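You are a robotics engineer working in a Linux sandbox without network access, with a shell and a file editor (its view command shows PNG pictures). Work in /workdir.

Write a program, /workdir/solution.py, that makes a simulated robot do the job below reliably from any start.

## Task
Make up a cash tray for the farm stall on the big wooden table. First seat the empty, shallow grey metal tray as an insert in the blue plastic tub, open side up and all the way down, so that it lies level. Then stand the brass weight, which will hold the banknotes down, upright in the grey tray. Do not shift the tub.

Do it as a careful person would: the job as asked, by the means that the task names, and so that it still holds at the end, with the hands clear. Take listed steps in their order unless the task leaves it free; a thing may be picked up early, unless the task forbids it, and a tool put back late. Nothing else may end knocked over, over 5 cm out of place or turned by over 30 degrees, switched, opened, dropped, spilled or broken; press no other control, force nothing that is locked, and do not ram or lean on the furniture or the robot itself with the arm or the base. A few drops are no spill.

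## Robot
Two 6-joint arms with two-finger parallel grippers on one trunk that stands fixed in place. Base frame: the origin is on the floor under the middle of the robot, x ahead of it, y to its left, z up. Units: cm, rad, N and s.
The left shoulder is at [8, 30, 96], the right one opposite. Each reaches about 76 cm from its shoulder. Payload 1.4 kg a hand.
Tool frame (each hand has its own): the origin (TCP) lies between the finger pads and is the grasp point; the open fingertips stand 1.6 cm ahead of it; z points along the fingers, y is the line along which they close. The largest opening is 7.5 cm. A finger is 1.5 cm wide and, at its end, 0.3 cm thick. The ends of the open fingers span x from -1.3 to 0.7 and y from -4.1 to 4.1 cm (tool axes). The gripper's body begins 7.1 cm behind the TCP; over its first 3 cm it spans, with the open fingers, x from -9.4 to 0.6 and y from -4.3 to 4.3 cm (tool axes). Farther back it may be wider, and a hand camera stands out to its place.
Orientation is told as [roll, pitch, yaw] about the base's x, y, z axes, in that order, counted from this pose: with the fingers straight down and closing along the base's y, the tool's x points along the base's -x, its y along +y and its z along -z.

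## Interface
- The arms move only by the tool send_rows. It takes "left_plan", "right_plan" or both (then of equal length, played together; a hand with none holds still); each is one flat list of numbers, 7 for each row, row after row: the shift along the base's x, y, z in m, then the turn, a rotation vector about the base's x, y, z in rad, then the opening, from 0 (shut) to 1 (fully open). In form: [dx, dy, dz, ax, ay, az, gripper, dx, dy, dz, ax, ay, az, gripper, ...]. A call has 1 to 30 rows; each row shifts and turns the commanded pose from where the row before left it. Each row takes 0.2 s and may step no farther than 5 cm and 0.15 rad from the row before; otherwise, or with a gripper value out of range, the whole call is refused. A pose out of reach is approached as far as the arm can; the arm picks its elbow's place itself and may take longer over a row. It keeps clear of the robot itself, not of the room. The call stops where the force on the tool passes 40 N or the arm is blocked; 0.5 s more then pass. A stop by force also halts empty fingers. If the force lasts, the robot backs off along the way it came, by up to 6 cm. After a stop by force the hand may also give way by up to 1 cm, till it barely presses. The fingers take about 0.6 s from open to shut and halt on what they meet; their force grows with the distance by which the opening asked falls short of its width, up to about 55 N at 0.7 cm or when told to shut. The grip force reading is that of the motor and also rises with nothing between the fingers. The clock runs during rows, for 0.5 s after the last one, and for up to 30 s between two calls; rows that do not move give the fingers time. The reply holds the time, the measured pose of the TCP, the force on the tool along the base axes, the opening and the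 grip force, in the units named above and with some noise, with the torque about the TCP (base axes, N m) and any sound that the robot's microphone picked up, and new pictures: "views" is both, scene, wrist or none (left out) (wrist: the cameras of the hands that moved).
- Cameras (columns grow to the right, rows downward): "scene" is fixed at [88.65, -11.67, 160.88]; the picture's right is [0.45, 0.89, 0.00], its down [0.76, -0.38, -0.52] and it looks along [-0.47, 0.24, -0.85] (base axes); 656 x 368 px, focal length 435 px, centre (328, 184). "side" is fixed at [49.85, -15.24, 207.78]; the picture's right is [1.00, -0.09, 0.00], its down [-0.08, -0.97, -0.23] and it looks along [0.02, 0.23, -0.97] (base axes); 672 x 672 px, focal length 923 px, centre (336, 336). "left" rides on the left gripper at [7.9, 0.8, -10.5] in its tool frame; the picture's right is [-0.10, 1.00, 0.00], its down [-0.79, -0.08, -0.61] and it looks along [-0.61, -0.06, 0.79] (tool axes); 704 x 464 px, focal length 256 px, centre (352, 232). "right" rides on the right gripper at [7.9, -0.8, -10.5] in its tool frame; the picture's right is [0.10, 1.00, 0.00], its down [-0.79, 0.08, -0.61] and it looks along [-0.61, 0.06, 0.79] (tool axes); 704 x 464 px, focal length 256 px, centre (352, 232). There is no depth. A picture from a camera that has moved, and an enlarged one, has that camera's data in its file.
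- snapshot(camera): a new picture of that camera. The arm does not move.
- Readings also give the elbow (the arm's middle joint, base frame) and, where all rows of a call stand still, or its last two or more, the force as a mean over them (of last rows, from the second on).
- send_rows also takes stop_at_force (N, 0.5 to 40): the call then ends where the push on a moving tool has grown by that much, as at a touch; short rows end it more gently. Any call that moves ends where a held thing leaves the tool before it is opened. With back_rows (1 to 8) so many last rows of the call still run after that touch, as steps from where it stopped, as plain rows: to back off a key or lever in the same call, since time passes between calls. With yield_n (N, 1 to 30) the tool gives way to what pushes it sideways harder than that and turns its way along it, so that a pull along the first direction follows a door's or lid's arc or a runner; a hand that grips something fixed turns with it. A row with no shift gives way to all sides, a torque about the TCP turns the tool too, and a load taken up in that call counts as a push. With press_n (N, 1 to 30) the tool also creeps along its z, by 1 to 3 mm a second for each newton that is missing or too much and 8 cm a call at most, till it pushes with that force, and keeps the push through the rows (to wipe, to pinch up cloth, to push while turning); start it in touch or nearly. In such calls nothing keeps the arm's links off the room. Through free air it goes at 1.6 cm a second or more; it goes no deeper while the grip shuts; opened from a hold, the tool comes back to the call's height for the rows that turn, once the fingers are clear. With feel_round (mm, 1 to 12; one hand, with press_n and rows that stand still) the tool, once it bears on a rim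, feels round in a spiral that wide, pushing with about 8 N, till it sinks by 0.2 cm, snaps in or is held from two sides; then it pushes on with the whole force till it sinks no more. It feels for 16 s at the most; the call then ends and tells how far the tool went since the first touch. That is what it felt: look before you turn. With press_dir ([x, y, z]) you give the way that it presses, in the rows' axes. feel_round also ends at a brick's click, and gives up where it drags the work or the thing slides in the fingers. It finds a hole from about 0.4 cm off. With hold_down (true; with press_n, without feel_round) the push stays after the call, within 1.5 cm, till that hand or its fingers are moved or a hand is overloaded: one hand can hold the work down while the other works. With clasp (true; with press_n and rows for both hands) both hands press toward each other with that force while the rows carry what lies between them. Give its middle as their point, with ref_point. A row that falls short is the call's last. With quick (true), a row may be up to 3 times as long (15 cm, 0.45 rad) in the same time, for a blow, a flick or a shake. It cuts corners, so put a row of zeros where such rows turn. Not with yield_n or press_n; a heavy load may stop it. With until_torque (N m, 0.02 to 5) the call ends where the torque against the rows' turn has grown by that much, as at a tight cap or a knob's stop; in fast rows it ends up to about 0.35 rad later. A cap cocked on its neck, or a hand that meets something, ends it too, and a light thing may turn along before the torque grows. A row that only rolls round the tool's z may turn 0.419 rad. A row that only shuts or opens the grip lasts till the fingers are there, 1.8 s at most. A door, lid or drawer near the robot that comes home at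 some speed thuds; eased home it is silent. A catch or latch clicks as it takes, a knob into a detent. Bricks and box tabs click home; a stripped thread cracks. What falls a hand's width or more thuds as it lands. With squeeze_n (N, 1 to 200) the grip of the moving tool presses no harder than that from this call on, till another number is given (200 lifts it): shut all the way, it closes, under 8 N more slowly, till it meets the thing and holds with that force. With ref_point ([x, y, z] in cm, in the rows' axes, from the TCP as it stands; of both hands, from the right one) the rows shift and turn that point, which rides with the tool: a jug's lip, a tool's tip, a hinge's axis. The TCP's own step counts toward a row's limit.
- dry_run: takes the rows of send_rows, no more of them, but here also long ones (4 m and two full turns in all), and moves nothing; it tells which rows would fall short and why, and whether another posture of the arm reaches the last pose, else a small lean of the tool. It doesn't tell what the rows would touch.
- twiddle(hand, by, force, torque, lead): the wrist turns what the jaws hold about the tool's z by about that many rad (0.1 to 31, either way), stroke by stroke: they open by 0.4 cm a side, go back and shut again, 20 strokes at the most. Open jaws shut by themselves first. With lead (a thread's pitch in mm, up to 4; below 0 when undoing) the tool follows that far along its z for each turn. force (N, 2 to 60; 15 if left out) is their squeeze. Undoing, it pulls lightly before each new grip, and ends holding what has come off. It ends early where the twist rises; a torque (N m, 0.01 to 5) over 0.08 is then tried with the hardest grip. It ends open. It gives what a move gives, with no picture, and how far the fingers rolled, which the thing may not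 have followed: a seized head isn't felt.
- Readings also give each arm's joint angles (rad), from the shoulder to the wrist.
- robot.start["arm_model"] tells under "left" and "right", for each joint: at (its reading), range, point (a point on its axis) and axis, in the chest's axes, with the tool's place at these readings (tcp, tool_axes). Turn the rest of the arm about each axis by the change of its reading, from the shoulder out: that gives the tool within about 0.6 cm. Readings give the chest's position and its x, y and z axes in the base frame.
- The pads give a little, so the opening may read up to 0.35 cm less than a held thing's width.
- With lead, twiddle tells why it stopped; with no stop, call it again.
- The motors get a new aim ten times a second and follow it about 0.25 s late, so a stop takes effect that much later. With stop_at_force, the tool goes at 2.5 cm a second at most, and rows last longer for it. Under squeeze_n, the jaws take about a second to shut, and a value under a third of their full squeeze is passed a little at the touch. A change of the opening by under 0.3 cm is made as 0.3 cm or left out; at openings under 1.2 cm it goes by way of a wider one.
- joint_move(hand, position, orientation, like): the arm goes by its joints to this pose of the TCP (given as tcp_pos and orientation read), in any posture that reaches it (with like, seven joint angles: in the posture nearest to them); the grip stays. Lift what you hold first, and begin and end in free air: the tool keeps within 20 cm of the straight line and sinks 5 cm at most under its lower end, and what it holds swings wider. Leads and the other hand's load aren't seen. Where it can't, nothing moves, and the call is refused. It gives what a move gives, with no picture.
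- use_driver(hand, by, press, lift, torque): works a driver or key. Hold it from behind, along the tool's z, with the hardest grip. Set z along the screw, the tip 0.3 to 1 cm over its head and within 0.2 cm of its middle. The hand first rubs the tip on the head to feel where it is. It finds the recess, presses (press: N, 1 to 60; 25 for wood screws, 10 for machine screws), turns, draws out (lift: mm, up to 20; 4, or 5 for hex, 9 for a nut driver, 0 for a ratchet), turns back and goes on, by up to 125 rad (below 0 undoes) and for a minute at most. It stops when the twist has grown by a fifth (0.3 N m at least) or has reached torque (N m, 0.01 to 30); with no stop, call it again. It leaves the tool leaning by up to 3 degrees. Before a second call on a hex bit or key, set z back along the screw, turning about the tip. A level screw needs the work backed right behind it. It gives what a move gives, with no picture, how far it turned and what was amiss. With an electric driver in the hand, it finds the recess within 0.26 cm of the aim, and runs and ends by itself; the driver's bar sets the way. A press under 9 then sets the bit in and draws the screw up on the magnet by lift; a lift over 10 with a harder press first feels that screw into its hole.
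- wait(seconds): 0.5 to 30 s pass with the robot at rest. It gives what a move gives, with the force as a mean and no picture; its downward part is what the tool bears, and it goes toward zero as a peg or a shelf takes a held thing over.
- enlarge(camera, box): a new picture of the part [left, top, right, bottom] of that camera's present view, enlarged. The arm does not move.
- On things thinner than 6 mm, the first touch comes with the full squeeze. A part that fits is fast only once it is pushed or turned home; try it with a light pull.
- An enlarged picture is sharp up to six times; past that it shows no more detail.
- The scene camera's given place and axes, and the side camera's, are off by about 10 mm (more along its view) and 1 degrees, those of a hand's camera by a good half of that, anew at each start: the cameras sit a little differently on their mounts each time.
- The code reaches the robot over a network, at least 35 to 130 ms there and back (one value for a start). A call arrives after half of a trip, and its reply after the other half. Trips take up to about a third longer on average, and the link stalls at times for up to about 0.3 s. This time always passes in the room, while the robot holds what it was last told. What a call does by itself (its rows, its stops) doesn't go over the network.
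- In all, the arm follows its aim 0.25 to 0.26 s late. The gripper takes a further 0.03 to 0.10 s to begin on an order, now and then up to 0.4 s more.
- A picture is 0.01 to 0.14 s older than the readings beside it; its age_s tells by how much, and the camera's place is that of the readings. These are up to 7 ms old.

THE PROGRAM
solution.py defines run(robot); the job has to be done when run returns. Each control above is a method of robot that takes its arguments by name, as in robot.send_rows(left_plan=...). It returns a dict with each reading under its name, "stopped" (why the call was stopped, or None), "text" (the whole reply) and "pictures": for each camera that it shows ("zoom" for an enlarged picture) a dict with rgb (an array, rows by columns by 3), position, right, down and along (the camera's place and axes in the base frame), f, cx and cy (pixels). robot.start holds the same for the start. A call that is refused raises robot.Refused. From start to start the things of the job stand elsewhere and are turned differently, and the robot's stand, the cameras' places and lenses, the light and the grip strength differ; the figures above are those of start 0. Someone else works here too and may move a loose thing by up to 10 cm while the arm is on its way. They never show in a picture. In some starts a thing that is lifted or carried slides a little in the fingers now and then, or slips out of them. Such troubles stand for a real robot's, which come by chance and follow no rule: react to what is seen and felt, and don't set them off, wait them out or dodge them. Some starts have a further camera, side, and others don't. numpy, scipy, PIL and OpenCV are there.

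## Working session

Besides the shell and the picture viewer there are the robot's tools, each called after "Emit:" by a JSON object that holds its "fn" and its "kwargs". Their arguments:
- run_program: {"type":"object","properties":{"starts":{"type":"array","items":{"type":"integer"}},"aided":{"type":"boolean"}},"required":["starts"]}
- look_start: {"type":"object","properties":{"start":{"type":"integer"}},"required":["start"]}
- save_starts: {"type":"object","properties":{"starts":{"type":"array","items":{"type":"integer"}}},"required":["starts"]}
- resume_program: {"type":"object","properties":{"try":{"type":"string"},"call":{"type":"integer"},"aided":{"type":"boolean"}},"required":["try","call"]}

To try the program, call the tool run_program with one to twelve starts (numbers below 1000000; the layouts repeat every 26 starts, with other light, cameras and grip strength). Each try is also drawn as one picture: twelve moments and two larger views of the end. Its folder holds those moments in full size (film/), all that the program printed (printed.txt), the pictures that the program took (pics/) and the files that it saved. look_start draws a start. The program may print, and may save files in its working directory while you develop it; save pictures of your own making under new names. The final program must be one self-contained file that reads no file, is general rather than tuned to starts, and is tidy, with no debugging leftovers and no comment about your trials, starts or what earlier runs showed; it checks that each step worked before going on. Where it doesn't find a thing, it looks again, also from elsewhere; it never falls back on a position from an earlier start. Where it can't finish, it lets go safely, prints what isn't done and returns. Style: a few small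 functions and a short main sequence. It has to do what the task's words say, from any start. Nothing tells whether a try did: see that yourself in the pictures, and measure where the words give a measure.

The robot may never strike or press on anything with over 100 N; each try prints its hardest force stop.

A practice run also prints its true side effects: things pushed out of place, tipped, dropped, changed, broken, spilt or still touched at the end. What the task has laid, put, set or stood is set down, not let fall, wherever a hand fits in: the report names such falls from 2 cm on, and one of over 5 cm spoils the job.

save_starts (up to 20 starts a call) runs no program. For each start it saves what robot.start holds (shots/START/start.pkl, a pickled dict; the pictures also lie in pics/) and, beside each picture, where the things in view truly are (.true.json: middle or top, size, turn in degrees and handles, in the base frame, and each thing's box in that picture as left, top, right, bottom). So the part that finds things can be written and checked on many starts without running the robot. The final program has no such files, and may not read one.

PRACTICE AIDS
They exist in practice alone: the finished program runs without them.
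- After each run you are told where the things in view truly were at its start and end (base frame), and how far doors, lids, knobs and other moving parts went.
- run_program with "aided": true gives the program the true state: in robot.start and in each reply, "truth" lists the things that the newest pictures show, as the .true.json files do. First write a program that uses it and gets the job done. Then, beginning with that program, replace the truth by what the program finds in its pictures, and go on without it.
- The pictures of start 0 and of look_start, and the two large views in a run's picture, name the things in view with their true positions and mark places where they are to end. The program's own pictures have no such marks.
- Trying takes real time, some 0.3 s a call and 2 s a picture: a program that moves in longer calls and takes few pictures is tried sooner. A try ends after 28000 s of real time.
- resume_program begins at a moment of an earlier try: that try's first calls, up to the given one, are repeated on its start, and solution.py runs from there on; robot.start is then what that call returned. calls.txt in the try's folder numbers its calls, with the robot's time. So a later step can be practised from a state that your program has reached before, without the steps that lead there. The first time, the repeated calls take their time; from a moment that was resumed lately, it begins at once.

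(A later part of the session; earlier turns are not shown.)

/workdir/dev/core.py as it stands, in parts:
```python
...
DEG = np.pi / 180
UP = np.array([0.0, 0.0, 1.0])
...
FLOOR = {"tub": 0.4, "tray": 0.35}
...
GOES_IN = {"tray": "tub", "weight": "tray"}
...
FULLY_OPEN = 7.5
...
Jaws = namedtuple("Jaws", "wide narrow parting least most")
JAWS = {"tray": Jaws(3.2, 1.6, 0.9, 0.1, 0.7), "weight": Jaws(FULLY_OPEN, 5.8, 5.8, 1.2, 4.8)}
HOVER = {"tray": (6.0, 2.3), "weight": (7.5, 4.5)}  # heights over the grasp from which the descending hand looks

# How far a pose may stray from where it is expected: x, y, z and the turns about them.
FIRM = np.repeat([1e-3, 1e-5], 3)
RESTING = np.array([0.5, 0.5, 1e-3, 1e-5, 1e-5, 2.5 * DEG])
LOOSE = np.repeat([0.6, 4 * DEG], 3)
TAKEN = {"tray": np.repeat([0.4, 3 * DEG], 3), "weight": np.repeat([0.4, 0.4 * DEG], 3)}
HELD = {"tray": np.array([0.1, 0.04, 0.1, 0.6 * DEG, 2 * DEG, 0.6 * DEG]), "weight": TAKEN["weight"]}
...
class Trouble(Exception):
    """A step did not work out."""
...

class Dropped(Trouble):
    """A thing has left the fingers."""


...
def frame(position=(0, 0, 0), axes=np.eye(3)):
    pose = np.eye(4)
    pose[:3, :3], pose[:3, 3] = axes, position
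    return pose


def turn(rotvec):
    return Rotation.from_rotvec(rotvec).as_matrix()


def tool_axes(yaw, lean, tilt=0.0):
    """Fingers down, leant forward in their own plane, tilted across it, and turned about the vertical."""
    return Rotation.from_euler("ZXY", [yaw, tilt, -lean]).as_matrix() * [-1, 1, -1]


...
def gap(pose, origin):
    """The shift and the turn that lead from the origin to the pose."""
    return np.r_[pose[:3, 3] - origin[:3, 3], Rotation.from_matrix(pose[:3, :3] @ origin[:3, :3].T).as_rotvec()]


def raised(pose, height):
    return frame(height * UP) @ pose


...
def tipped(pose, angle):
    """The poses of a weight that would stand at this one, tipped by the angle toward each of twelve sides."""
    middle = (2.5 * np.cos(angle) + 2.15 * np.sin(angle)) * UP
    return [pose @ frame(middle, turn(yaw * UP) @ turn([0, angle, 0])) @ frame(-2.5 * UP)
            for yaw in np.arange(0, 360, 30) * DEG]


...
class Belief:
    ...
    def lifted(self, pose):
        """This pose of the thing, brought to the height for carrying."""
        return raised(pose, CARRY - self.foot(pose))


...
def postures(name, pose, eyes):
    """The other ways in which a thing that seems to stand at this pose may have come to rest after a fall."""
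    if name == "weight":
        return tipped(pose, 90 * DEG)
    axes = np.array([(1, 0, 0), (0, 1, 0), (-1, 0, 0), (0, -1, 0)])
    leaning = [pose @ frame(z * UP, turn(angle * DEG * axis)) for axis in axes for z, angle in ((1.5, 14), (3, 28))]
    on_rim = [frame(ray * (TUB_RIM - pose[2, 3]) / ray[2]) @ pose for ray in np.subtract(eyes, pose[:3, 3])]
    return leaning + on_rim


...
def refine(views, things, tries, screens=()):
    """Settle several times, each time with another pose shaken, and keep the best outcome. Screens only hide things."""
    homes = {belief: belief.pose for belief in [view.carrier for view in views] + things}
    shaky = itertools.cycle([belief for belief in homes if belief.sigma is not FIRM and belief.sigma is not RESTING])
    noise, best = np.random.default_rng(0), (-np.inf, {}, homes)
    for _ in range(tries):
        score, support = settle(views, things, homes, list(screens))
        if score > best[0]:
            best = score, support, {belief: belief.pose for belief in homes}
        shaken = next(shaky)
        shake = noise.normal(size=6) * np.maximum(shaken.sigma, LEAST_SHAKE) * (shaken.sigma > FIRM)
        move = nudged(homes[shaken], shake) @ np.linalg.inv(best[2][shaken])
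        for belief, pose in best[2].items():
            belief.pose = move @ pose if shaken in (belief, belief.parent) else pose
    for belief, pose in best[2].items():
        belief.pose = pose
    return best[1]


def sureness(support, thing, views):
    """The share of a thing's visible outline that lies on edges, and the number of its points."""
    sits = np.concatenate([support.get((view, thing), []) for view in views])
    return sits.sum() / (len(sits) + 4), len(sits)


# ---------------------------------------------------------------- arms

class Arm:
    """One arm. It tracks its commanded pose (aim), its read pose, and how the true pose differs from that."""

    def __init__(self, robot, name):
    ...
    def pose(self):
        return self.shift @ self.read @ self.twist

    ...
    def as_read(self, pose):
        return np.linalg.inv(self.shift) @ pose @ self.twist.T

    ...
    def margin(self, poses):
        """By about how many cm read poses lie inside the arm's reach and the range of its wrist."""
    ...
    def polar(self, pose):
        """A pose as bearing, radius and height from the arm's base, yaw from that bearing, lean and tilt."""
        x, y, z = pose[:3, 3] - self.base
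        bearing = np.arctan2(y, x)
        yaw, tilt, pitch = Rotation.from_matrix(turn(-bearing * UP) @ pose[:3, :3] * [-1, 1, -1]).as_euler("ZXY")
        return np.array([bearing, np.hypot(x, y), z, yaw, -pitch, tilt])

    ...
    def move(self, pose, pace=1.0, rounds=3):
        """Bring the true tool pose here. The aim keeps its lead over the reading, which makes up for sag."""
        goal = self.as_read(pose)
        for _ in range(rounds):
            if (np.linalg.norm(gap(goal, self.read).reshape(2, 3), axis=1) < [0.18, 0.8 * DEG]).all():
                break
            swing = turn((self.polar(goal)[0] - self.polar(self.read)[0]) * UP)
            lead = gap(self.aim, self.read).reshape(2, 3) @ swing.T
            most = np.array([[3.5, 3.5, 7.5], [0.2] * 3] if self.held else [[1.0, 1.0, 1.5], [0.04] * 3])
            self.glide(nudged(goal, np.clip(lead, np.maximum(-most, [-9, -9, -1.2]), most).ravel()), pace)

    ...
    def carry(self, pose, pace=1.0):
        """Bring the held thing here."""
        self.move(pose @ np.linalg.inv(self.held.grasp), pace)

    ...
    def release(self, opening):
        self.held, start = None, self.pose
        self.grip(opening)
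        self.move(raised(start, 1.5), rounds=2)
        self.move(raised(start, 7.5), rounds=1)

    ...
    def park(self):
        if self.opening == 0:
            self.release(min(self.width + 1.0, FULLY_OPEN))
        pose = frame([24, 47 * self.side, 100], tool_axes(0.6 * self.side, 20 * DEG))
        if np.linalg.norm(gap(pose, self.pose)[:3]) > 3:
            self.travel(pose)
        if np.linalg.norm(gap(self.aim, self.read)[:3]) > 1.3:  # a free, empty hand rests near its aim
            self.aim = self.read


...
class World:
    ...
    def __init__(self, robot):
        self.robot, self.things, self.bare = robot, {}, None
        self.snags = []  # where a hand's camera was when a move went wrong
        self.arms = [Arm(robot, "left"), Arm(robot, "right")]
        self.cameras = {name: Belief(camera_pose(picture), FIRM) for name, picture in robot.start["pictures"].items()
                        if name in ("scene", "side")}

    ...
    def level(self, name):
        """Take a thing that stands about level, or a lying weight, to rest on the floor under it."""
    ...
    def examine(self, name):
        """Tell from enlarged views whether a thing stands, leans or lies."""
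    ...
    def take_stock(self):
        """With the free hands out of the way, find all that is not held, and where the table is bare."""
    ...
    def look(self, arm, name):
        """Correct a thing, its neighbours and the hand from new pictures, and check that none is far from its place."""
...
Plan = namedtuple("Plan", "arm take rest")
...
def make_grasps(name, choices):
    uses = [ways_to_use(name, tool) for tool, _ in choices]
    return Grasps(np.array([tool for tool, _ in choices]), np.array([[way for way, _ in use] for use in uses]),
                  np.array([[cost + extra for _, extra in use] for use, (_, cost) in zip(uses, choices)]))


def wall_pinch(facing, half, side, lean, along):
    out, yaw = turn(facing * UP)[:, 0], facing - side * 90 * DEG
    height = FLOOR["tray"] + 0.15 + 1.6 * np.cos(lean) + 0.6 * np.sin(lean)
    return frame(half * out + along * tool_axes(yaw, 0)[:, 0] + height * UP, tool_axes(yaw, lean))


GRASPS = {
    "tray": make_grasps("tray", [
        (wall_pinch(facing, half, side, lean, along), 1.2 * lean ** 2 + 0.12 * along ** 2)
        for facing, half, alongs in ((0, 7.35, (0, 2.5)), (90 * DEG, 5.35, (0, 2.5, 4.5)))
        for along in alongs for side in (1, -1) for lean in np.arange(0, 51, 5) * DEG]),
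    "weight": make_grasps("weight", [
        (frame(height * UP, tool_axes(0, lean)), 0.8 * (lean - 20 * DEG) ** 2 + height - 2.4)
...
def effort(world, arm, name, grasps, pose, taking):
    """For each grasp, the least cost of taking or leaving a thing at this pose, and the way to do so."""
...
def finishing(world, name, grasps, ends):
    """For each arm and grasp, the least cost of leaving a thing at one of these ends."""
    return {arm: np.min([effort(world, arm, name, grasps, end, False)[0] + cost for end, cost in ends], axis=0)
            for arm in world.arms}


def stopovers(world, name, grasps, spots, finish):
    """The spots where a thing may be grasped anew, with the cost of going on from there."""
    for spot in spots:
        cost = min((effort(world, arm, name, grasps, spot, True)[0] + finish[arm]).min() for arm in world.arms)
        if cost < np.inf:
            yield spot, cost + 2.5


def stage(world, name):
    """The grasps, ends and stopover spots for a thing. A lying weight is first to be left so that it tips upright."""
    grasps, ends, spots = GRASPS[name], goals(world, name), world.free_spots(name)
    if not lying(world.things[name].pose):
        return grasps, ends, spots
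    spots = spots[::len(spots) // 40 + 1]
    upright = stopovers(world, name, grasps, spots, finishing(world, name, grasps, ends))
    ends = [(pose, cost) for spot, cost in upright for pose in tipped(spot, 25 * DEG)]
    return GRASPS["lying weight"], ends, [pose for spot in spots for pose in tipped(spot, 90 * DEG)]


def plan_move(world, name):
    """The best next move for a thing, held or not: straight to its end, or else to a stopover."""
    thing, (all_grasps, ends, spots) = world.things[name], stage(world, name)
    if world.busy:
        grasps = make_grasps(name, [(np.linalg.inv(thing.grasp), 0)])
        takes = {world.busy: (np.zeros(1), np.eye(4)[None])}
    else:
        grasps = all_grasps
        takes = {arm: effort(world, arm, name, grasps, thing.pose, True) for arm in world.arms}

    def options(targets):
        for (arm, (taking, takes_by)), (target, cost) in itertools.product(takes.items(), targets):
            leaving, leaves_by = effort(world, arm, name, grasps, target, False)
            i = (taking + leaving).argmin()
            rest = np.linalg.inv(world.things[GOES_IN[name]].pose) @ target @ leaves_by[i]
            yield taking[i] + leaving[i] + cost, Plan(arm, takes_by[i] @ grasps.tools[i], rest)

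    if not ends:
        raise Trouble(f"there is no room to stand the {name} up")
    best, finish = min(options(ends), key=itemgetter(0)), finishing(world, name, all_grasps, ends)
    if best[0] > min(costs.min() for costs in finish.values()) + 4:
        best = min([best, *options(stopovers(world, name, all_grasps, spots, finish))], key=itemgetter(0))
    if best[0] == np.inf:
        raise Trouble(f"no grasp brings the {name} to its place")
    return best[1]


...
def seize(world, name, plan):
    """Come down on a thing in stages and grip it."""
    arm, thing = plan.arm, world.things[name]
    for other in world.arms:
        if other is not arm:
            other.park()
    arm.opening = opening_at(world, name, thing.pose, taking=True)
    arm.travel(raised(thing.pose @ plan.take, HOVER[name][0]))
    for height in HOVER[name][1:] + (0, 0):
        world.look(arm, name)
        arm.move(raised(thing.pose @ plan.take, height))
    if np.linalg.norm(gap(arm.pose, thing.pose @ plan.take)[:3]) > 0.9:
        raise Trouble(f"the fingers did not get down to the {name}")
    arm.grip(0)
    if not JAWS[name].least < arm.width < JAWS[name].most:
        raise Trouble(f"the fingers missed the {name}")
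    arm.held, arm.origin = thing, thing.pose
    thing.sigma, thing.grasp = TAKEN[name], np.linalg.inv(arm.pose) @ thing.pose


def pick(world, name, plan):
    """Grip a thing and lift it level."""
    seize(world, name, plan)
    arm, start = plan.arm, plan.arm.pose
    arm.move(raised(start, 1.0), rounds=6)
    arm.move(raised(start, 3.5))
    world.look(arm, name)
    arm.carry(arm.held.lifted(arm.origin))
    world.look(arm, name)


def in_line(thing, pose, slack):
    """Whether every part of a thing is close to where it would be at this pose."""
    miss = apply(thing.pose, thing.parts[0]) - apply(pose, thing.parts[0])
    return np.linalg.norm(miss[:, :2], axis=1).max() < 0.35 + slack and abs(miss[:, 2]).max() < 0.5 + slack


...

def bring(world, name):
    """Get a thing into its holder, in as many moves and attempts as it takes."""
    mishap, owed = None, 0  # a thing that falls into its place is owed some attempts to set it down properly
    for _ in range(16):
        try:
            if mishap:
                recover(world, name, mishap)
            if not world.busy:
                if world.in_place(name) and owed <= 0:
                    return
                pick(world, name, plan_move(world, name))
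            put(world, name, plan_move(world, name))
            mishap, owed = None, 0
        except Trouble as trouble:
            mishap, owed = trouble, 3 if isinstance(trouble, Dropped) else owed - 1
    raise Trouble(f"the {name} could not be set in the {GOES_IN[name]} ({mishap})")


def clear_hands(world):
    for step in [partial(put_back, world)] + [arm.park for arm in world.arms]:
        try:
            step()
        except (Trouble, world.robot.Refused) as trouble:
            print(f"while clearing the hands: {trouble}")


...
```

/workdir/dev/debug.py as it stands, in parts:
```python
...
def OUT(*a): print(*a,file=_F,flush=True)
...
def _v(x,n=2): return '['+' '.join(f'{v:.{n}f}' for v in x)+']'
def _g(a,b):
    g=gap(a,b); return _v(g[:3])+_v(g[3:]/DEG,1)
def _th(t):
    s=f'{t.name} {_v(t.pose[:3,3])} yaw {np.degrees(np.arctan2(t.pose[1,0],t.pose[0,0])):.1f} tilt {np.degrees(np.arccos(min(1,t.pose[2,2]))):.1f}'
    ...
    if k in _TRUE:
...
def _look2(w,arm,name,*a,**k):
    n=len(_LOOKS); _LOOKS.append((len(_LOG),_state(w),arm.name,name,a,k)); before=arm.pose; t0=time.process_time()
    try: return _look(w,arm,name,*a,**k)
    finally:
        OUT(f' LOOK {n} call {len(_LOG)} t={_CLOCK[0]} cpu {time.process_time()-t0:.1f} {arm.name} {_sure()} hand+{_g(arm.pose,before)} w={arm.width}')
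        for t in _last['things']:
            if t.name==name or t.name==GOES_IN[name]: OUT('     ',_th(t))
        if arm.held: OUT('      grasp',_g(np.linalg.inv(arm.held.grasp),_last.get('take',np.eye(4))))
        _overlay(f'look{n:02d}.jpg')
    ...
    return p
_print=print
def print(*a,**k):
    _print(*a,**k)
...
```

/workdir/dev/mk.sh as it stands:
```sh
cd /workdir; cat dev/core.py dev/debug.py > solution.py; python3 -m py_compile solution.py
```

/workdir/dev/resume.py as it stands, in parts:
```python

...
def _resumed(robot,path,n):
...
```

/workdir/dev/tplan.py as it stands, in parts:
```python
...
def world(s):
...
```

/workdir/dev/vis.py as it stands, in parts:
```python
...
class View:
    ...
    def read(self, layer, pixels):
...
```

View /workdir/runs/017_start61/film.png

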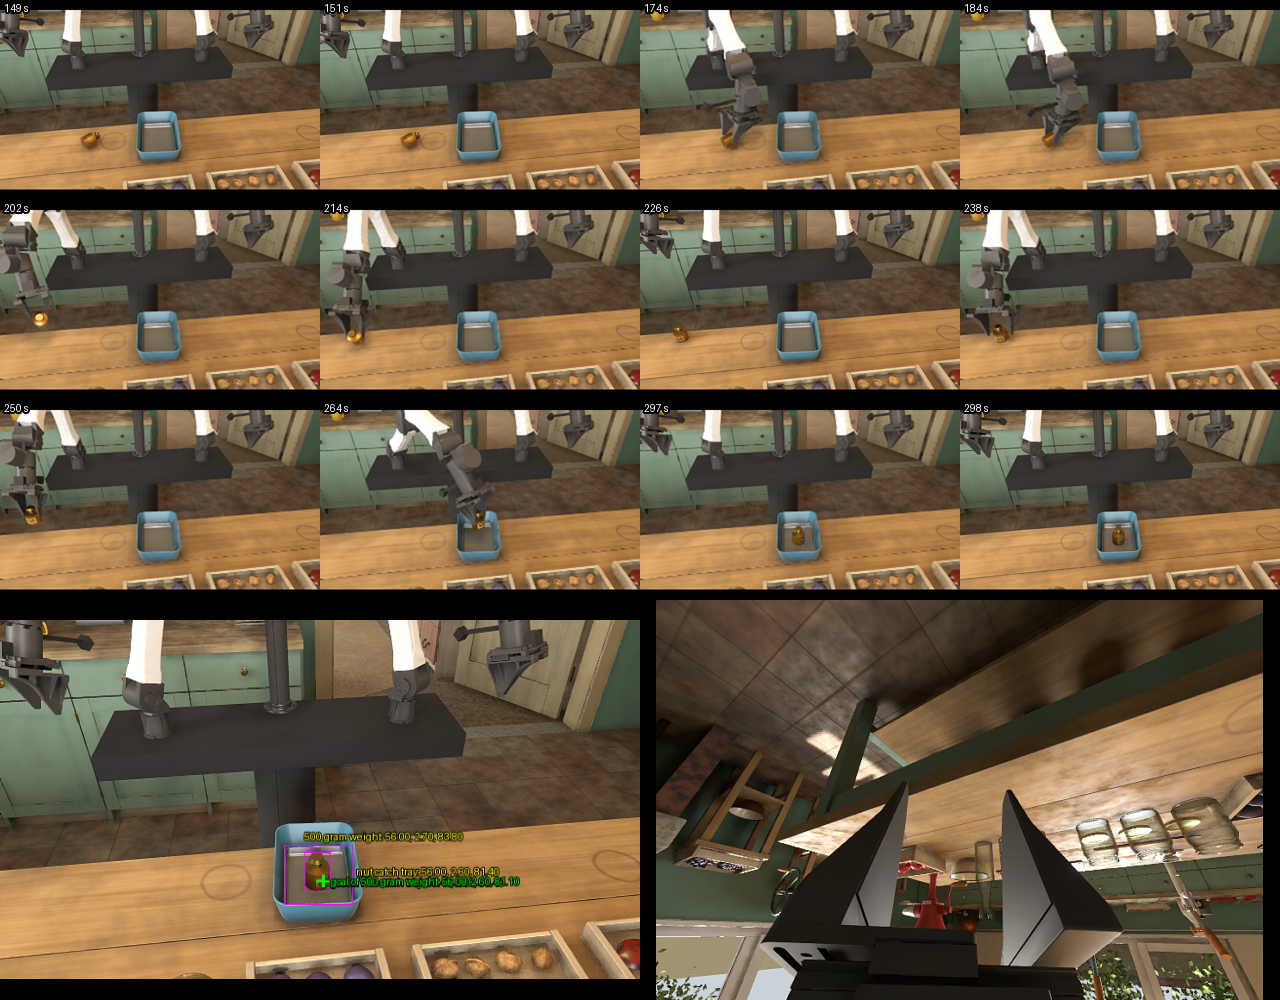

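```bash
cd /workdir; grep -E "PLAN|PRINT|grip|grasp|LOOK|STOP" runs/015_start63/out.txt | cut -c1-170 | sed -n 25,75p; echo; grep -E "PLAN|PRINT|grip|FIND|EXAM|STOP" runs/015_start62/out.txt | cut -c1-170; cat dev/slips.py; cat runs/015_start62/printed.txt
```

```text
 LOOK 11 call 106 t=115.6 cpu 2.3 right tub:0.88/0.79/0.82 tray:0.74/0.71/0.28 weight:0.67/0.73/0.75 hand+[-0.22 -0.05 -0.44][0.5 0.1 0.5] w=7.5
 LOOK 12 call 111 t=120.0 cpu 2.1 right tub:0.88/0.79/0.82 tray:0.76/0.72/0.12 weight:0.66/0.71/0.76 hand+[-0.01 0.03 0.00][0.1 0.0 -0.1] w=7.5
 LOOK 13 call 117 t=125.4 cpu 1.9 right tub:0.88/0.82/0.76 tray:0.76/0.72/0.00 weight:0.65/0.00/0.68 hand+[-0.15 0.12 -0.01][-0.5 0.2 -0.2] w=7.5
   grip 0 -> 4.21 drift [0.00 -0.17 0.03][-0.2 -0.1 0.2] at z=82.40
 LOOK 14 call 133 t=139.9 cpu 2.2 right tub:0.88/0.82/0.84 tray:0.76/0.73/0.00 weight:0.54/0.43/0.48 hand+[-0.06 0.21 -0.42][1.0 -0.2 -0.2] w=3.92
      grasp [0.52 -0.10 1.15][0.1 0.4 0.5]
 LOOK 15 call 138 t=145.1 cpu 2.0 right tub:0.87/0.81/0.83 tray:0.75/0.66/0.25 weight:0.61/0.73/0.42 hand+[-0.06 0.03 -0.06][-0.0 -0.0 0.0] w=3.92
      grasp [0.50 -0.12 1.32][0.1 0.4 0.5]
PLAN weight call 138 right tcp [0.5 -0.1 3.7] r=53.3 yaw,lean,tilt=[-1 34 -0] m=6.5 -> rest [0.0 0.0 0.3] tip 0 cpu 0.1 r=55.9 yaw,lean,tilt=[-9 35 0] m=6.4
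 LOOK 16 call 144 t=152.1 cpu 2.7 right tub:0.83/0.73/0.86 tray:0.49/0.55/0.59 weight:0.73/0.45/0.49 hand+[0.31 -0.43 0.33][-1.3 0.4 0.5] w=3.79
      grasp [0.81 -0.09 1.66][0.1 0.4 0.5]
 LOOK 17 call 150 t=157.6 cpu 3.3 right tub:0.82/0.71/0.82 tray:0.42/0.56/0.52 weight:0.71/0.51/0.49 hand+[-0.05 -0.19 -0.15][-0.3 -0.2 -0.2] w=3.79
      grasp [0.80 -0.03 1.72][0.1 0.4 0.5]
 LOOK 18 call 156 t=163.6 cpu 3.0 right tub:0.82/0.72/0.82 tray:0.42/0.60/0.61 weight:0.72/0.48/0.53 hand+[-0.05 -0.01 0.04][0.2 -0.2 -0.2] w=3.79
      grasp [0.80 -0.05 1.74][0.2 0.4 0.5]
   STOPPED stopped in row 3 (right hand): the held thing left the tool; the commanded pose is now the measured one
PRINT the weight slipped out of the fingers; looking again
   grip 1.0 -> 1.0 drift [-0.11 -0.05 -0.10][-0.1 0.3 0.0] at z=88.75
PLAN weight call 167 right tcp [0.0 0.0 2.4] r=57.6 yaw,lean,tilt=[-14 35 0] m=5.4 -> rest [0.0 0.0 0.3] tip 0 cpu 0.2
 LOOK 19 call 173 t=187.2 cpu 2.9 right tub:0.80/0.73/0.89 tray:0.40/0.46/0.58 weight:0.65/0.53/0.68 hand+[-0.06 0.22 0.10][0.2 0.1 0.3] w=5.8
 LOOK 20 call 179 t=193.4 cpu 3.0 right tub:0.80/0.72/0.81 tray:0.31/0.52/0.57 weight:0.59/0.52/0.70 hand+[-0.00 -0.01 -0.02][0.0 -0.2 0.2] w=5.8
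 LOOK 21 call 184 t=199.6 cpu 2.7 right tub:0.79/0.71/0.74 tray:0.25/0.54/0.60 weight:0.41/0.00/0.65 hand+[0.14 -0.16 0.01][0.4 -0.2 -0.3] w=5.8
   grip 0 -> 4.21 drift [-0.01 0.07 -0.11][0.0 0.1 0.0] at z=82.96
 LOOK 22 call 196 t=211.0 cpu 2.4 right tub:0.81/0.72/0.87 tray:0.28/0.54/0.64 weight:0.61/0.00/0.62 hand+[-0.21 0.00 -0.35][-0.3 0.4 0.2] w=4.21
      grasp [0.20 -0.02 -0.38][0.4 -0.4 -0.4]
 LOOK 23 call 201 t=215.8 cpu 2.8 right tub:0.83/0.73/0.89 tray:0.39/0.52/0.65 weight:0.59/0.00/0.65 hand+[-0.08 0.21 0.09][-0.2 0.1 0.3] w=4.21
      grasp [0.12 -0.01 -0.28][0.4 -0.4 -0.4]
PLAN weight call 201 right tcp [0.1 -0.0 2.1] r=57.7 yaw,lean,tilt=[-14 35 0] m=3.3 -> rest [0.0 0.0 0.3] tip 0 cpu 0.1 r=56.2 yaw,lean,tilt=[-7 35 0] m=7.0
 LOOK 24 call 207 t=221.7 cpu 3.3 right tub:0.83/0.72/0.84 tray:0.44/0.52/0.56 weight:0.57/0.00/0.68 hand+[0.12 -0.11 0.07][0.0 0.2 -0.4] w=4.21
      grasp [0.12 -0.01 -0.28][0.4 -0.4 -0.4]
 LOOK 25 call 212 t=227.2 cpu 3.2 right tub:0.82/0.72/0.83 tray:0.36/0.53/0.60 weight:0.57/0.00/0.67 hand+[-0.05 -0.02 0.05][0.1 -0.1 -0.1] w=4.21
      grasp [0.13 -0.00 -0.29][0.4 -0.4 -0.4]
 LOOK 26 call 218 t=233.8 cpu 3.3 right tub:0.80/0.73/0.81 tray:0.33/0.55/0.65 weight:0.50/0.00/0.62 hand+[0.04 -0.01 0.05][0.3 0.0 0.1] w=4.21
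      grasp [0.14 -0.02 -0.35][0.4 -0.4 -0.4]
 LOOK 27 call 224 t=239.8 cpu 3.0 right tub:0.79/0.72/0.77 tray:0.39/0.51/0.65 weight:0.58/0.00/0.56 hand+[0.03 -0.06 -0.02][0.3 0.1 0.3] w=4.21
      grasp [0.20 -0.02 -0.28][0.4 -0.4 -0.4]
   grip 5.8 -> 5.8 drift [-0.04 -0.01 -0.19][0.1 -0.1 0.1] at z=82.51
 LOOK 28 call 234 t=251.3 cpu 2.8 right tub:0.81/0.71/0.85 tray:0.44/0.52/0.47 weight:0.68/0.54/0.78 hand+[-0.06 0.17 0.10][-0.2 -0.3 0.2] w=5.8
PRINT the weight is in the tray

FIND call 4 tub [55.51 6.82 80.00] yaw 24.4 tilt 0.0 | err [-2.39 0.02 0.00] yaw 0.4 T tilt None
FIND call 4 tray [59.00 29.96 80.00] yaw 51.5 tilt 0.0 | err [0.50 -0.04 0.00] yaw -0.5 T tilt 0
FIND call 4 weight [50.95 -8.27 80.00] yaw 0.0 tilt 0.0 | err [-2.05 0.13 -0.05] yaw 8.0 T tilt 0
PLAN tray call 22 left tcp [-7.3 0.0 2.2] r=47.6 yaw,lean,tilt=[-31 20 0] m=10.1 -> rest [0.7 0.0 0.4] tip 0 cpu 0.1
   grip 0 -> 0.25 drift [0.01 -0.02 0.05][-0.1 -0.1 0.0] at z=82.21
   STOPPED stopped in row 5 (left hand): the held thing left the tool; the commanded pose is now the measured one
PRINT the tray slipped out of the fingers; looking again
   grip 1.0 -> 1.0 drift [0.00 -0.04 -0.11][0.0 0.2 -0.0] at z=89.72
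FIND call 61 tub [57.09 6.35 80.00] yaw 23.7 tilt 0.0 | err [-0.81 -0.45 0.00] yaw -0.3 T tilt None
FIND call 61 tray [57.00 28.53 80.00] yaw 51.9 tilt 0.0 | err [-0.90 -0.57 0.00] yaw -0.1 T tilt 0
FIND call 61 weight [52.38 -8.66 80.00] yaw 0.0 tilt 0.0 | err [-0.62 -0.26 -0.05] yaw 8.0 T tilt 0
EXAMINE call 63 tray [57.14 28.49 80.00] yaw 51.6 tilt 0.0 | err [-0.76 -0.61 0.00] yaw -0.4 T tilt 0 axis [0.00 0.00 1.00] cpu 1.6
PLAN tray call 63 left tcp [-7.3 0.0 2.2] r=47.1 yaw,lean,tilt=[-30 25 0] m=11.8 -> rest [0.7 0.0 0.4] tip 0 cpu 0.1
   grip 0 -> 0.25 drift [-0.03 -0.04 0.04][-0.2 -0.0 -0.1] at z=82.21
   STOPPED stopped in row 3 (left hand): the held thing left the tool; the commanded pose is now the measured one
PRINT the tray slipped out of the fingers; looking again
   grip 1.0 -> 1.0 drift [-0.09 -0.02 -0.15][-0.1 0.3 -0.1] at z=85.65
FIND call 92 tub [57.09 6.35 80.00] yaw 23.7 tilt 0.0 | err [-0.81 -0.45 0.00] yaw -0.3 T tilt None
FIND call 92 tray [56.68 27.90 80.00] yaw 51.4 tilt 0.0 | err [-0.82 -0.60 0.00] yaw 0.4 T tilt 0
FIND call 92 weight [52.37 -8.70 80.00] yaw 0.1 tilt 0.0 | err [-0.63 -0.30 -0.05] yaw 8.1 T tilt 0
EXAMINE call 94 tray [56.75 27.88 80.00] yaw 51.0 tilt 0.0 | err [-0.75 -0.62 0.00] yaw 0.0 T tilt 0 axis [0.00 0.00 1.00] cpu 1.8
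PLAN tray call 94 left tcp [-7.3 0.0 2.2] r=46.8 yaw,lean,tilt=[-29 25 0] m=12.1 -> rest [0.7 0.0 0.4] tip 0 cpu 0.1
   grip 0 -> 0.25 drift [0.08 0.09 0.01][0.3 -0.0 0.1] at z=82.17
PLAN tray call 128 left tcp [-7.3 -0.0 2.2] r=47.1 yaw,lean,tilt=[-29 25 0] m=8.9 -> rest [0.7 -0.0 0.4] tip 0 cpu 0.1 r=52.2 yaw,lean,tilt=[-36 25 0] m=6.5
   STOPPED stopped in row 8 (left hand): the held thing left the tool; the commanded pose is now the measured one
PRINT the tray slipped out of the fingers; looking again
   grip 1.0 -> 1.0 drift [0.00 0.01 0.03][0.0 0.0 0.0] at z=91.92
FIND call 137 tub [57.55 3.66 80.00] yaw 27.3 tilt 0.0 | err [-0.75 -0.44 0.00] yaw 0.3 T tilt None
FIND call 137 tray [55.68 17.01 80.00] yaw 31.9 tilt 0.0 | err [-0.72 -0.29 0.00] yaw -0.1 T tilt 0
FIND call 137 weight [52.38 -8.64 80.00] yaw 0.0 tilt 0.0 | err [-0.62 -0.24 -0.05] yaw 8.0 T tilt 0
EXAMINE call 139 tray [55.71 16.88 80.00] yaw 32.2 tilt 0.0 | err [-0.69 -0.42 0.00] yaw 0.2 T tilt 0 axis [0.00 0.00 1.00] cpu 1.3
PLAN tray call 139 left tcp [-7.3 0.0 2.2] r=46.7 yaw,lean,tilt=[-36 30 0] m=13.6 -> rest [0.7 0.0 0.4] tip 0 cpu 0.1
   grip 0 -> 0.25 drift [-0.01 0.04 -0.01][-0.2 -0.1 0.1] at z=82.19
PLAN tray call 171 left tcp [-7.3 0.1 2.1] r=46.9 yaw,lean,tilt=[-37 29 0] m=10.4 -> rest [0.7 -0.0 0.4] tip 0 cpu 0.1 r=54.8 yaw,lean,tilt=[-34 29 0] m=5.8
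   grip 0.9 -> 0.9 drift [0.03 0.02 -0.01][0.0 -0.1 0.1] at z=82.71
PRINT the tray is in the tub
PLAN weight call 204 right tcp [0.0 0.0 2.4] r=51.0 yaw,lean,tilt=[35 50 -0] m=12.9 -> rest [-1.5 -0.0 0.3] tip 0 cpu 0.2
   grip 0 -> 4.19 drift [-0.05 0.06 0.01][0.1 0.2 0.1] at z=82.42
PLAN weight call 243 right tcp [-0.0 0.1 2.3] r=51.1 yaw,lean,tilt=[35 51 1] m=10.7 -> rest [-1.5 0.0 0.3] tip 0 cpu 0.1 r=61.7 yaw,lean,tilt=[-9 50 0] m=5.7
   grip 5.8 -> 5.78 drift [0.17 0.08 0.13][0.4 -0.4 0.2] at z=83.09
PRINT the weight is in the tray
import pickle,glob,numpy as np,sys
for p in sorted(sum([glob.glob(a) for a in sys.argv[1:]],[])):
    try: st,log,looks=pickle.load(open(p+'/log.pkl','rb'))
    except Exception as e: continue
    g=None; n=0
    for i,(k,kw,r) in enumerate(log):
        if k!='send_rows': continue
        a='left' if 'left_plan' in kw else 'right'; op=kw[a+'_plan'][-1]
        if op==0 and g is None: g=(np.array(r[a+'_tcp_pos']),r['clock'],r[a+'_opening'],i); n+=1
        if op>0: g=None
        if g and r['stopped'] and 'left the tool' in r['stopped']:
            d=np.array(r[a+'_tcp_pos'])-g[0]
            print(p[5:],'grip',n,'weight' if g[2]>2 else 'tray  ','call',i,'dxy %.1f dz %.1f dt %.1f'%(np.hypot(*d[:2]),d[2],r['clock']-g[1]),r['stopped'][:18],'of',len(kw[a+'_plan'])//7)
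the tray slipped out of the fingers; looking again
the tray slipped out of the fingers; looking again
the tray slipped out of the fingers; looking again
the tray is in the tub
the weight is in the tray
```

```bash
cd /workdir; python3 - <<'E'
import glob,re,numpy as np
for f in sorted(glob.glob('runs/01[0-5]*/out.txt')):
    name=None; out=[]
    for l in open(f):
        m=re.match(r'PLAN (\w+)',l)
        if m: name=m.group(1)
        m=re.match(r'\s+grasp \[(.*?)\]\[(.*?)\]',l)
        if m:
            a=np.array(m.group(1).split(),float); b=np.array(m.group(2).split(),float)
            if np.linalg.norm(a)>0.7 or np.linalg.norm(b)>9: out.append(f'{name[0]}{np.linalg.norm(a):.1f}/{np.linalg.norm(b):.0f}')
    if out: print(f[5:-8],' '.join(out))
E
python3 dev/slips.py 'runs/0*'
```

```text
011_start26 t0.7/5 t0.8/5
011_start27 t1.2/7 t1.2/8 t1.2/8 t1.1/8 t1.0/9 t1.1/9 t1.1/8
011_start30 t0.8/6 t1.1/7 t3.4/7 t4.1/6 t4.1/6 t0.9/9 t1.0/7 t0.9/7 w0.8/1
012_start36 w0.7/0 w0.7/0
013_start53 t0.8/4 t0.8/5 t0.8/4 t0.8/6 t0.9/5
013_start55 w0.8/0 w1.0/0 w1.1/0 w1.1/0 w1.1/0
015_start58 w1.1/0 w1.2/0 w1.2/0 w1.2/0
015_start63 w1.3/1 w1.4/1 w1.8/1 w1.9/1 w1.9/1
008_start4 grip 1 tray   call 57 dxy 6.8 dz 9.3 dt 14.0 stopped in row 4 ( of 16
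008_start4 grip 2 tray   call 115 dxy 0.9 dz 4.1 dt 6.3 stopped in row 3 ( of 3
008_start6 grip 1 tray   call 53 dxy 0.7 dz 7.6 dt 12.8 stopped in row 4 ( of 6
008_start7 grip 1 tray   call 52 dxy 0.7 dz 8.5 dt 9.8 stopped in row 5 ( of 5
008_start7 grip 2 tray   call 92 dxy 0.7 dz 8.5 dt 6.0 stopped in row 5 ( of 5
010_start0 grip 4 weight call 263 dxy 1.8 dz 6.7 dt 7.4 stopped in row 4 ( of 4
010_start0 grip 5 weight call 301 dxy 1.6 dz 7.4 dt 8.4 stopped in row 1 ( of 2
011_start26 grip 2 weight call 143 dxy 7.9 dz 14.2 dt 17.3 stopped in row 5 ( of 8
011_start26 grip 3 weight call 185 dxy 2.1 dz 11.9 dt 11.7 stopped in row 5 ( of 5
011_start27 grip 1 tray   call 48 dxy 0.2 dz 3.4 dt 7.3 stopped in row 1 ( of 1
011_start27 grip 3 weight call 168 dxy 2.2 dz 7.1 dt 7.1 stopped in row 1 ( of 3
011_start30 grip 1 tray   call 62 dxy 0.7 dz 3.8 dt 6.4 stopped in row 3 ( of 3
011_start30 grip 5 weight call 342 dxy 1.9 dz 6.3 dt 7.7 stopped in row 1 ( of 3
011_start36 grip 2 weight call 165 dxy 1.8 dz 12.9 dt 12.1 stopped in row 5 ( of 5
011_start37 grip 5 weight call 293 dxy 1.6 dz 6.4 dt 8.1 stopped in row 1 ( of 2
013_start55 grip 2 tray   call 111 dxy 0.2 dz 8.5 dt 9.9 stopped in row 1 ( of 1
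013_start64 grip 1 tray   call 43 dxy 14.0 dz 9.8 dt 15.5 stopped in row 10  of 10
014_start27 grip 1 tray   call 70 dxy 13.4 dz 9.5 dt 13.9 stopped in row 8 ( of 12
014_start36 grip 4 weight call 215 dxy 0.2 dz 0.5 dt 2.3 stopped in row 2 ( of 2
014_start36 grip 5 weight call 254 dxy 0.5 dz 5.2 dt 6.2 stopped in row 1 ( of 1
014_start36 grip 6 weight call 294 dxy 1.9 dz 6.8 dt 8.8 stopped in row 3 ( of 3
014_start36 grip 7 weight call 331 dxy 1.0 dz 3.0 dt 5.0 stopped in row 3 ( of 3
014_start36 grip 8 weight call 394 dxy 0.5 dz 4.2 dt 6.8 stopped in row 1 ( of 1
014_start36 grip 9 weight call 429 dxy 0.7 dz 4.4 dt 5.9 stopped in row 3 ( of 3
014_start36 grip 10 weight call 472 dxy 1.6 dz 7.5 dt 11.6 stopped in row 1 ( of 1
015_start56 grip 2 weight call 148 dxy 9.5 dz 12.7 dt 14.6 stopped in row 6 ( of 10
015_start58 grip 1 tray   call 53 dxy 0.1 dz 3.2 dt 6.1 stopped in row 3 ( of 3
015_start60 grip 1 tray   call 63 dxy 0.7 dz 8.5 dt 9.8 stopped in row 5 ( of 5
015_start61 grip 2 weight call 122 dxy 2.0 dz 10.8 dt 10.5 stopped in row 5 ( of 5
015_start61 grip 3 weight call 153 dxy 0.1 dz 1.1 dt 1.9 stopped in row 2 ( of 2
015_start61 grip 5 weight call 214 dxy 0.2 dz 1.2 dt 2.6 stopped in row 2 ( of 2
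015_start61 grip 6 weight call 242 dxy 0.3 dz 1.0 dt 2.6 stopped in row 2 ( of 2
015_start61 grip 7 weight call 272 dxy 0.4 dz 0.9 dt 2.8 stopped in row 2 ( of 2
015_start61 grip 8 weight call 309 dxy 1.7 dz 4.4 dt 7.1 stopped in row 1 ( of 3
015_start61 grip 9 weight call 345 dxy 1.4 dz 3.5 dt 6.9 stopped in row 1 ( of 1
015_start61 grip 10 weight call 384 dxy 3.0 dz 5.5 dt 7.8 stopped in row 3 ( of 3
015_start61 grip 11 weight call 413 dxy 0.5 dz 1.0 dt 2.6 stopped in row 2 ( of 2
015_start61 grip 12 weight call 446 dxy 1.3 dz 3.5 dt 6.3 stopped in row 1 ( of 1
015_start61 grip 13 weight call 475 dxy 0.3 dz 0.8 dt 2.4 stopped in row 2 ( of 2
015_start62 grip 1 tray   call 52 dxy 0.4 dz 7.8 dt 11.4 stopped in row 5 ( of 5
015_start62 grip 2 tray   call 83 dxy 0.2 dz 3.6 dt 5.5 stopped in row 3 ( of 3
015_start62 grip 3 tray   call 128 dxy 12.4 dz 9.9 dt 16.4 stopped in row 8 ( of 10
015_start63 grip 2 weight call 156 dxy 25.3 dz 6.7 dt 37.1 stopped in row 3 ( of 3
016_start61 grip 1 weight call 27 dxy 0.4 dz 1.5 dt 2.1 stopped in row 1 ( of 1
016_start61 grip 2 weight call 65 dxy 3.7 dz 5.5 dt 6.4 stopped in row 3 ( of 3
```

```bash
cd /workdir; cp dev/core.py dev/core_017.py; python3 - <<'E'
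s=open('dev/core.py').read()
def rep(a,b,n=1):
    global s
    assert s.count(a)>=1,a
    if n: assert s.count(a)==n,(a,s.count(a))
    s=s.replace(a,b)
rep('''JAWS = {"tray": Jaws(3.2, 1.6, 0.9, 0.1, 0.7), "weight": Jaws(FULLY_OPEN, 5.8, 5.8, 1.2, 4.8)}
HOVER = {"tray": (6.0, 2.3), "weight": (7.5, 4.5)}  # heights over the grasp from which the descending hand looks
''','''JAWS = {
    "tub": Jaws(3.2, 3.2, 3.2, 0.1, 0.9),
    "tray": Jaws(3.2, 1.6, 0.9, 0.1, 0.7),
    "weight": Jaws(FULLY_OPEN, 5.8, 5.8, 1.2, 4.8),
}
# Heights over the grasp from which the descending hand looks.
HOVER = {"tub": (6.0, 3.5), "tray": (6.0, 2.3), "weight": (7.5, 4.5)}
''')
rep('''class Dropped(Trouble):
    """A thing has left the fingers."""''','''class Slipped(Trouble):
    """A thing has slid in the fingers, or out of them."""''')
rep('Dropped','Slipped',0)
rep('''[0.2] * 3] if self.held else''','''[0.2] * 3] if self.opening == 0 else''')
rep('self.release(min(self.width + 1.0, FULLY_OPEN))','self.release(min(self.width + 2.0, FULLY_OPEN))')
rep('''        self.snags = []  # where a hand's camera was when a move went wrong
''','''        self.snags = []  # where a hand's camera was when a move went wrong
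        self.tub_home = None  # where the tub stood before anything went wrong
''')
rep('''    if name == "weight":
        return [(frame(axes=turn(yaw * UP)), 0) for yaw in np.arange(0, 360, 12) * DEG]
    pivot''','''    if name != "tray":
        return [(frame(axes=turn(yaw * UP)), 0) for yaw in np.arange(0, 360, 12 if name == "weight" else 360) * DEG]
    pivot''')
rep('''def wall_pinch(facing, half, side, lean, along):
    out, yaw = turn(facing * UP)[:, 0], facing - side * 90 * DEG
    height = FLOOR["tray"] + 0.15 + 1.6 * np.cos(lean) + 0.6 * np.sin(lean)
    return frame(half * out + along * tool_axes(yaw, 0)[:, 0] + height * UP, tool_axes(yaw, lean))


GRASPS = {
    "tray": make_grasps("tray", [
        (wall_pinch(facing, half, side, lean, along), 1.2 * lean ** 2 + 0.12 * along ** 2)
        for facing, half, alongs in ((0, 7.35, (0, 2.5)), (90 * DEG, 5.35, (0, 2.5, 4.5)))
        for along in alongs for side in (1, -1) for lean in np.arange(0, 51, 5) * DEG]),
''','''def wall_pinches(facing, half, alongs, tips, flare=0.0):
    """Grasps, with their costs, of a wall that stands `half` from the middle; `tips` is the fingertips' height."""
    for along, side, lean in itertools.product(alongs, (1, -1), np.arange(0, 51, 5) * DEG):
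        yaw, height = (facing - side * 90) * DEG, tips + 1.6 * np.cos(lean) + 0.6 * np.sin(lean)
        place = half * turn(facing * DEG * UP)[:, 0] + along * tool_axes(yaw, 0)[:, 0] + height * UP
        yield frame(place, tool_axes(yaw, lean, -side * flare)), 1.2 * lean ** 2 + 0.12 * along ** 2


GRASPS = {
    "tub": make_grasps("tub", [
        pinch for facing, half in ((0, 9.75), (90, 6.75), (180, 9.75), (270, 6.75))
        for pinch in wall_pinches(facing, half, (0, 2.5), 3.2, 12 * DEG)]),
    "tray": make_grasps("tray", [*wall_pinches(0, 7.35, (0, 2.5), 0.5), *wall_pinches(90, 5.35, (0, 2.5, 4.5), 0.5)]),
''')
rep('''    return best[1]


# ---------------------------------------------------------------- the job
''','''    return best[1]


def plan_slide(world, home):
    """The best grasp for sliding the tub to this pose."""
    grasps, options = GRASPS["tub"], []
    for arm in world.arms:
        costs = sum(effort(world, arm, "tub", grasps, pose, True)[0] for pose in (world.things["tub"].pose, home))
        options.append((costs.min(), Plan(arm, grasps.tools[costs.argmin()], home)))
    return cheapest(options, "tub")


# ---------------------------------------------------------------- the job
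''')
rep('''    best, finish = min(options(ends), key=itemgetter(0)), finishing(world, name, all_grasps, ends)
    if best[0] > min(costs.min() for costs in finish.values()) + 4:
        best = min([best, *options(stopovers(world, name, all_grasps, spots, finish))], key=itemgetter(0))
    if best[0] == np.inf:
        raise Trouble(f"no grasp brings the {name} to its place")
    return best[1]
''','''    found, finish = list(options(ends)), finishing(world, name, all_grasps, ends)
    if min(cost for cost, _ in found) > min(costs.min() for costs in finish.values()) + 4:
        found += options(stopovers(world, name, all_grasps, spots, finish))
    return cheapest(found, name)
''')
rep('''def plan_move(world, name):''','''def cheapest(options, name):
    cost, plan = min(options, key=itemgetter(0))
    if cost == np.inf:
        raise Trouble(f"no grasp brings the {name} to its place")
    return plan


def plan_move(world, name):''')
rep('''    if not ends:
        raise Trouble(f"there is no room to stand the {name} up")
''','')
rep('''    ends = [(pose, cost) for spot, cost in upright for pose in tipped(spot, 25 * DEG)]
''','''    ends = [(pose, cost) for spot, cost in upright for pose in tipped(spot, 25 * DEG)]
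    if not ends:
        raise Trouble("there is no room to stand the weight up")
''')
rep('''        raise Trouble(f"the fingers missed the {name}")
    arm.held, arm.origin = thing, thing.pose
    thing.sigma, thing.grasp = TAKEN[name], np.linalg.inv(arm.pose) @ thing.pose


def pick(world, name, plan):
    """Grip a thing and lift it level."""
    seize(world, name, plan)
    arm, start = plan.arm, plan.arm.pose
    arm.move(raised(start, 1.0), rounds=6)
    arm.move(raised(start, 3.5))
    world.look(arm, name)
    arm.carry(arm.held.lifted(arm.origin))
    world.look(arm, name)
''','''        raise Trouble(f"the fingers missed the {name}")


def pick(world, name, plan):
    """Grip a thing, lift it level, and check that it is still held as it was taken."""
    seize(world, name, plan)
    arm, thing, start = plan.arm, world.things[name], plan.arm.pose
    arm.held, arm.origin = thing, thing.pose
    thing.sigma, thing.grasp = TAKEN[name], np.linalg.inv(start) @ thing.pose
    arm.move(raised(start, 1.0), rounds=6)
    arm.move(raised(start, 3.5))
    world.look(arm, name)
    arm.carry(thing.lifted(arm.origin))
    world.look(arm, name)
    if np.linalg.norm(gap(np.linalg.inv(thing.grasp), plan.take)[:3]) > 1.25:
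        raise Slipped(f"the {name} has slid in the fingers")
''')
rep('''    if not isinstance(mishap, (Moved, Slipped)):
        world.snags''','''    if world.tub_home is None and not isinstance(mishap, Moved):
        world.tub_home = world.things["tub"].pose
    if not isinstance(mishap, (Moved, Slipped)):
        world.snags''')
rep('''def clear_hands(world):''','''def restore_tub(world):
    """If a mishap has pushed the tub, pinch its wall and slide it back."""
    homes, world.tub_home = [world.tub_home @ frame(axes=turn(end * UP)) for end in (0, np.pi)], None
    for attempts in (3, 2, 1, 0):
        tub = world.things["tub"]
        home = max(homes, key=lambda pose: pose[:3, 0] @ tub.pose[:3, 0])
        if in_line(tub, home, slack=0.8):
            return
        if not attempts:
            return print("the tub has been pushed and could not be slid back")
        try:
            plan = plan_slide(world, home)
            seize(world, "tub", plan)
            plan.arm.move(home @ np.linalg.inv(tub.pose) @ plan.arm.pose, pace=0.5, rounds=4)
        except Trouble as trouble:
            print(f"{trouble}; looking again")
        world.take_stock()


def clear_hands(world):''')
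rep('''            bring(world, name)
''','''            bring(world, name)
            if world.tub_home is not None:
                restore_tub(world)
                bring(world, name)
''')
open('dev/core.py','w').write(s)
d=open('dev/debug.py').read()
d=d.replace("t.name==GOES_IN[name]: OUT","t.name==GOES_IN.get(name): OUT")
d=d.replace("_print=print\n","""_ps=plan_slide
def plan_slide(w,home):
    p=_ps(w,home); T=w.things['tub'].pose@p.take; a=p.arm
    OUT(f"PLAN tub call {len(_LOG)} {a.name} by {_g(home,w.things['tub'].pose)} tcp {_v(p.take[:3,3],1)} r={a.polar(T)[1]:.1f} yaw,lean,tilt={_v(a.polar(T)[3:]/DEG,0)} m={a.margin(a.as_read(T)):.1f}"); return p
_print=print
""")
open('dev/debug.py','w').write(d)
e=open('dev/extra.py').read().replace('Dropped','Slipped'); open('dev/extra.py','w').write(e)
E
cat > /tmp/t.py <<'E'
import sys; sys.path.insert(0,'dev')
import core, core_017 as old, numpy as np
a,b=core.GRASPS['tray'],old.GRASPS['tray']
print(a.tools.shape,b.tools.shape,np.abs(a.tools-b.tools).max(),np.abs(a.costs-b.costs).max())
g=core.GRASPS['tub']
for i in (0,11,44,55): print(g.tools[i][:3,3].round(2),'z',g.tools[i][:3,2].round(2),'y',g.tools[i][:3,1].round(2))
E
python3 /tmp/t.py
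```

```text
(110, 4, 4) (110, 4, 4) 0.0 0.0
[9.75 0.   4.8 ] z [-0.21 -0.   -0.98] y [ 0.98  0.   -0.21]
[9.75 0.   4.8 ] z [-0.21  0.   -0.98] y [-0.98  0.    0.21]
[0.   6.75 4.8 ] z [-0.   -0.21 -0.98] y [-0.    0.98 -0.21]
[0.   6.75 4.8 ] z [-0.   -0.21 -0.98] y [-0.   -0.98  0.21]
```

```bash
cd /workdir; sed -n 125,140p runs/015_start62/calls.txt | cut -c1-120; grep -n "LOOK" runs/015_start62/out.txt | cut -c1-60 | sed -n 8,16p
cat > dev/exp1.py <<'E'

def _run(robot):
    w=_resumed(robot,'015_start62',12)
    w.take_stock(); w.examine('tray')
    w.tub_home=frame([57.09,6.35,80],turn(23.7*DEG*UP))
    try:
        bring(w,'tray'); restore_tub(w); bring(w,'tray')
        OUT('TUB',_th(w.things['tub']),_TRUE['blue tray'])
        bring(w,'weight')
        w.tub_home=frame([57.09-2,6.35+2.5,80],turn(13.7*DEG*UP))
        restore_tub(w); bring(w,'weight')
        OUT('TUB',_th(w.things['tub']),_TRUE['blue tray'])
    except Trouble as e: OUT('TROUBLE',e)
    clear_hands(w)
E
cat dev/core.py dev/debug.py dev/resume.py dev/exp1.py > solution.py; python3 -m py_compile solution.py
```

```text
125 138.7 s send_rows
126 138.8 s enlarge
127 138.9 s enlarge
128 139.1 s snapshot
129 143.2 s send_rows
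130 144.4 s send_rows
131 145.4 s send_rows
132 146.2 s send_rows
133 148.0 s send_rows
134 152.4 s send_rows
135 153.2 s send_rows
136 153.3 s snapshot
137 153.4 s snapshot
138 155.0 s enlarge
139 155.1 s enlarge
140 160.5 s send_rows
78: LOOK 7 call 100 t=113.3 cpu 2.4 left tub:0.82/0.87/0.69 
82: LOOK 8 call 104 t=117.4 cpu 2.4 left tub:0.82/0.87/0.66 
86: LOOK 9 call 108 t=121.3 cpu 2.3 left tub:0.82/0.87/0.61 
93: LOOK 10 call 122 t=133.5 cpu 1.7 left tub:0.83/0.85/0.69
98: LOOK 11 call 128 t=138.7 cpu 2.1 left tub:0.84/0.82/0.72
116: LOOK 12 call 145 t=162.1 cpu 2.7 left tub:0.82/0.88/0.6
120: LOOK 13 call 150 t=167.2 cpu 2.9 left tub:0.82/0.88/0.6
124: LOOK 14 call 154 t=171.6 cpu 2.7 left tub:0.82/0.88/0.6
131: LOOK 15 call 165 t=181.7 cpu 2.3 left tub:0.82/0.86/0.7
```

Emit:
{"fn": "resume_program", "kwargs": {"try": "015_start62", "call": 137, "aided": true}}

```text
start 62: the program ran to its end; ended at 402 s after 228 calls; force stops 0; side effects: none; picture: runs/018_start62/film.png
truly, at the start (base frame, cm): nut catch tray middle [58.5, 30.0, 81.0], turned 142.0 degrees; blue tray top [57.9, 6.8, 80.4], turned 24.0 degrees; 500 gram weight middle [53.0, -8.4, 83.0], turned -8.0 degrees; plastic tub middle [57.9, 6.8, 82.7], turned 24.0 degrees
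truly, at the end (base frame, cm): nut catch tray middle [56.3, 8.9, 81.4], turned 104.0 degrees; blue tray top [55.7, 8.8, 80.4], turned 13.0 degrees; 500 gram weight middle [55.0, 8.5, 83.8], turned -54.0 degrees
```

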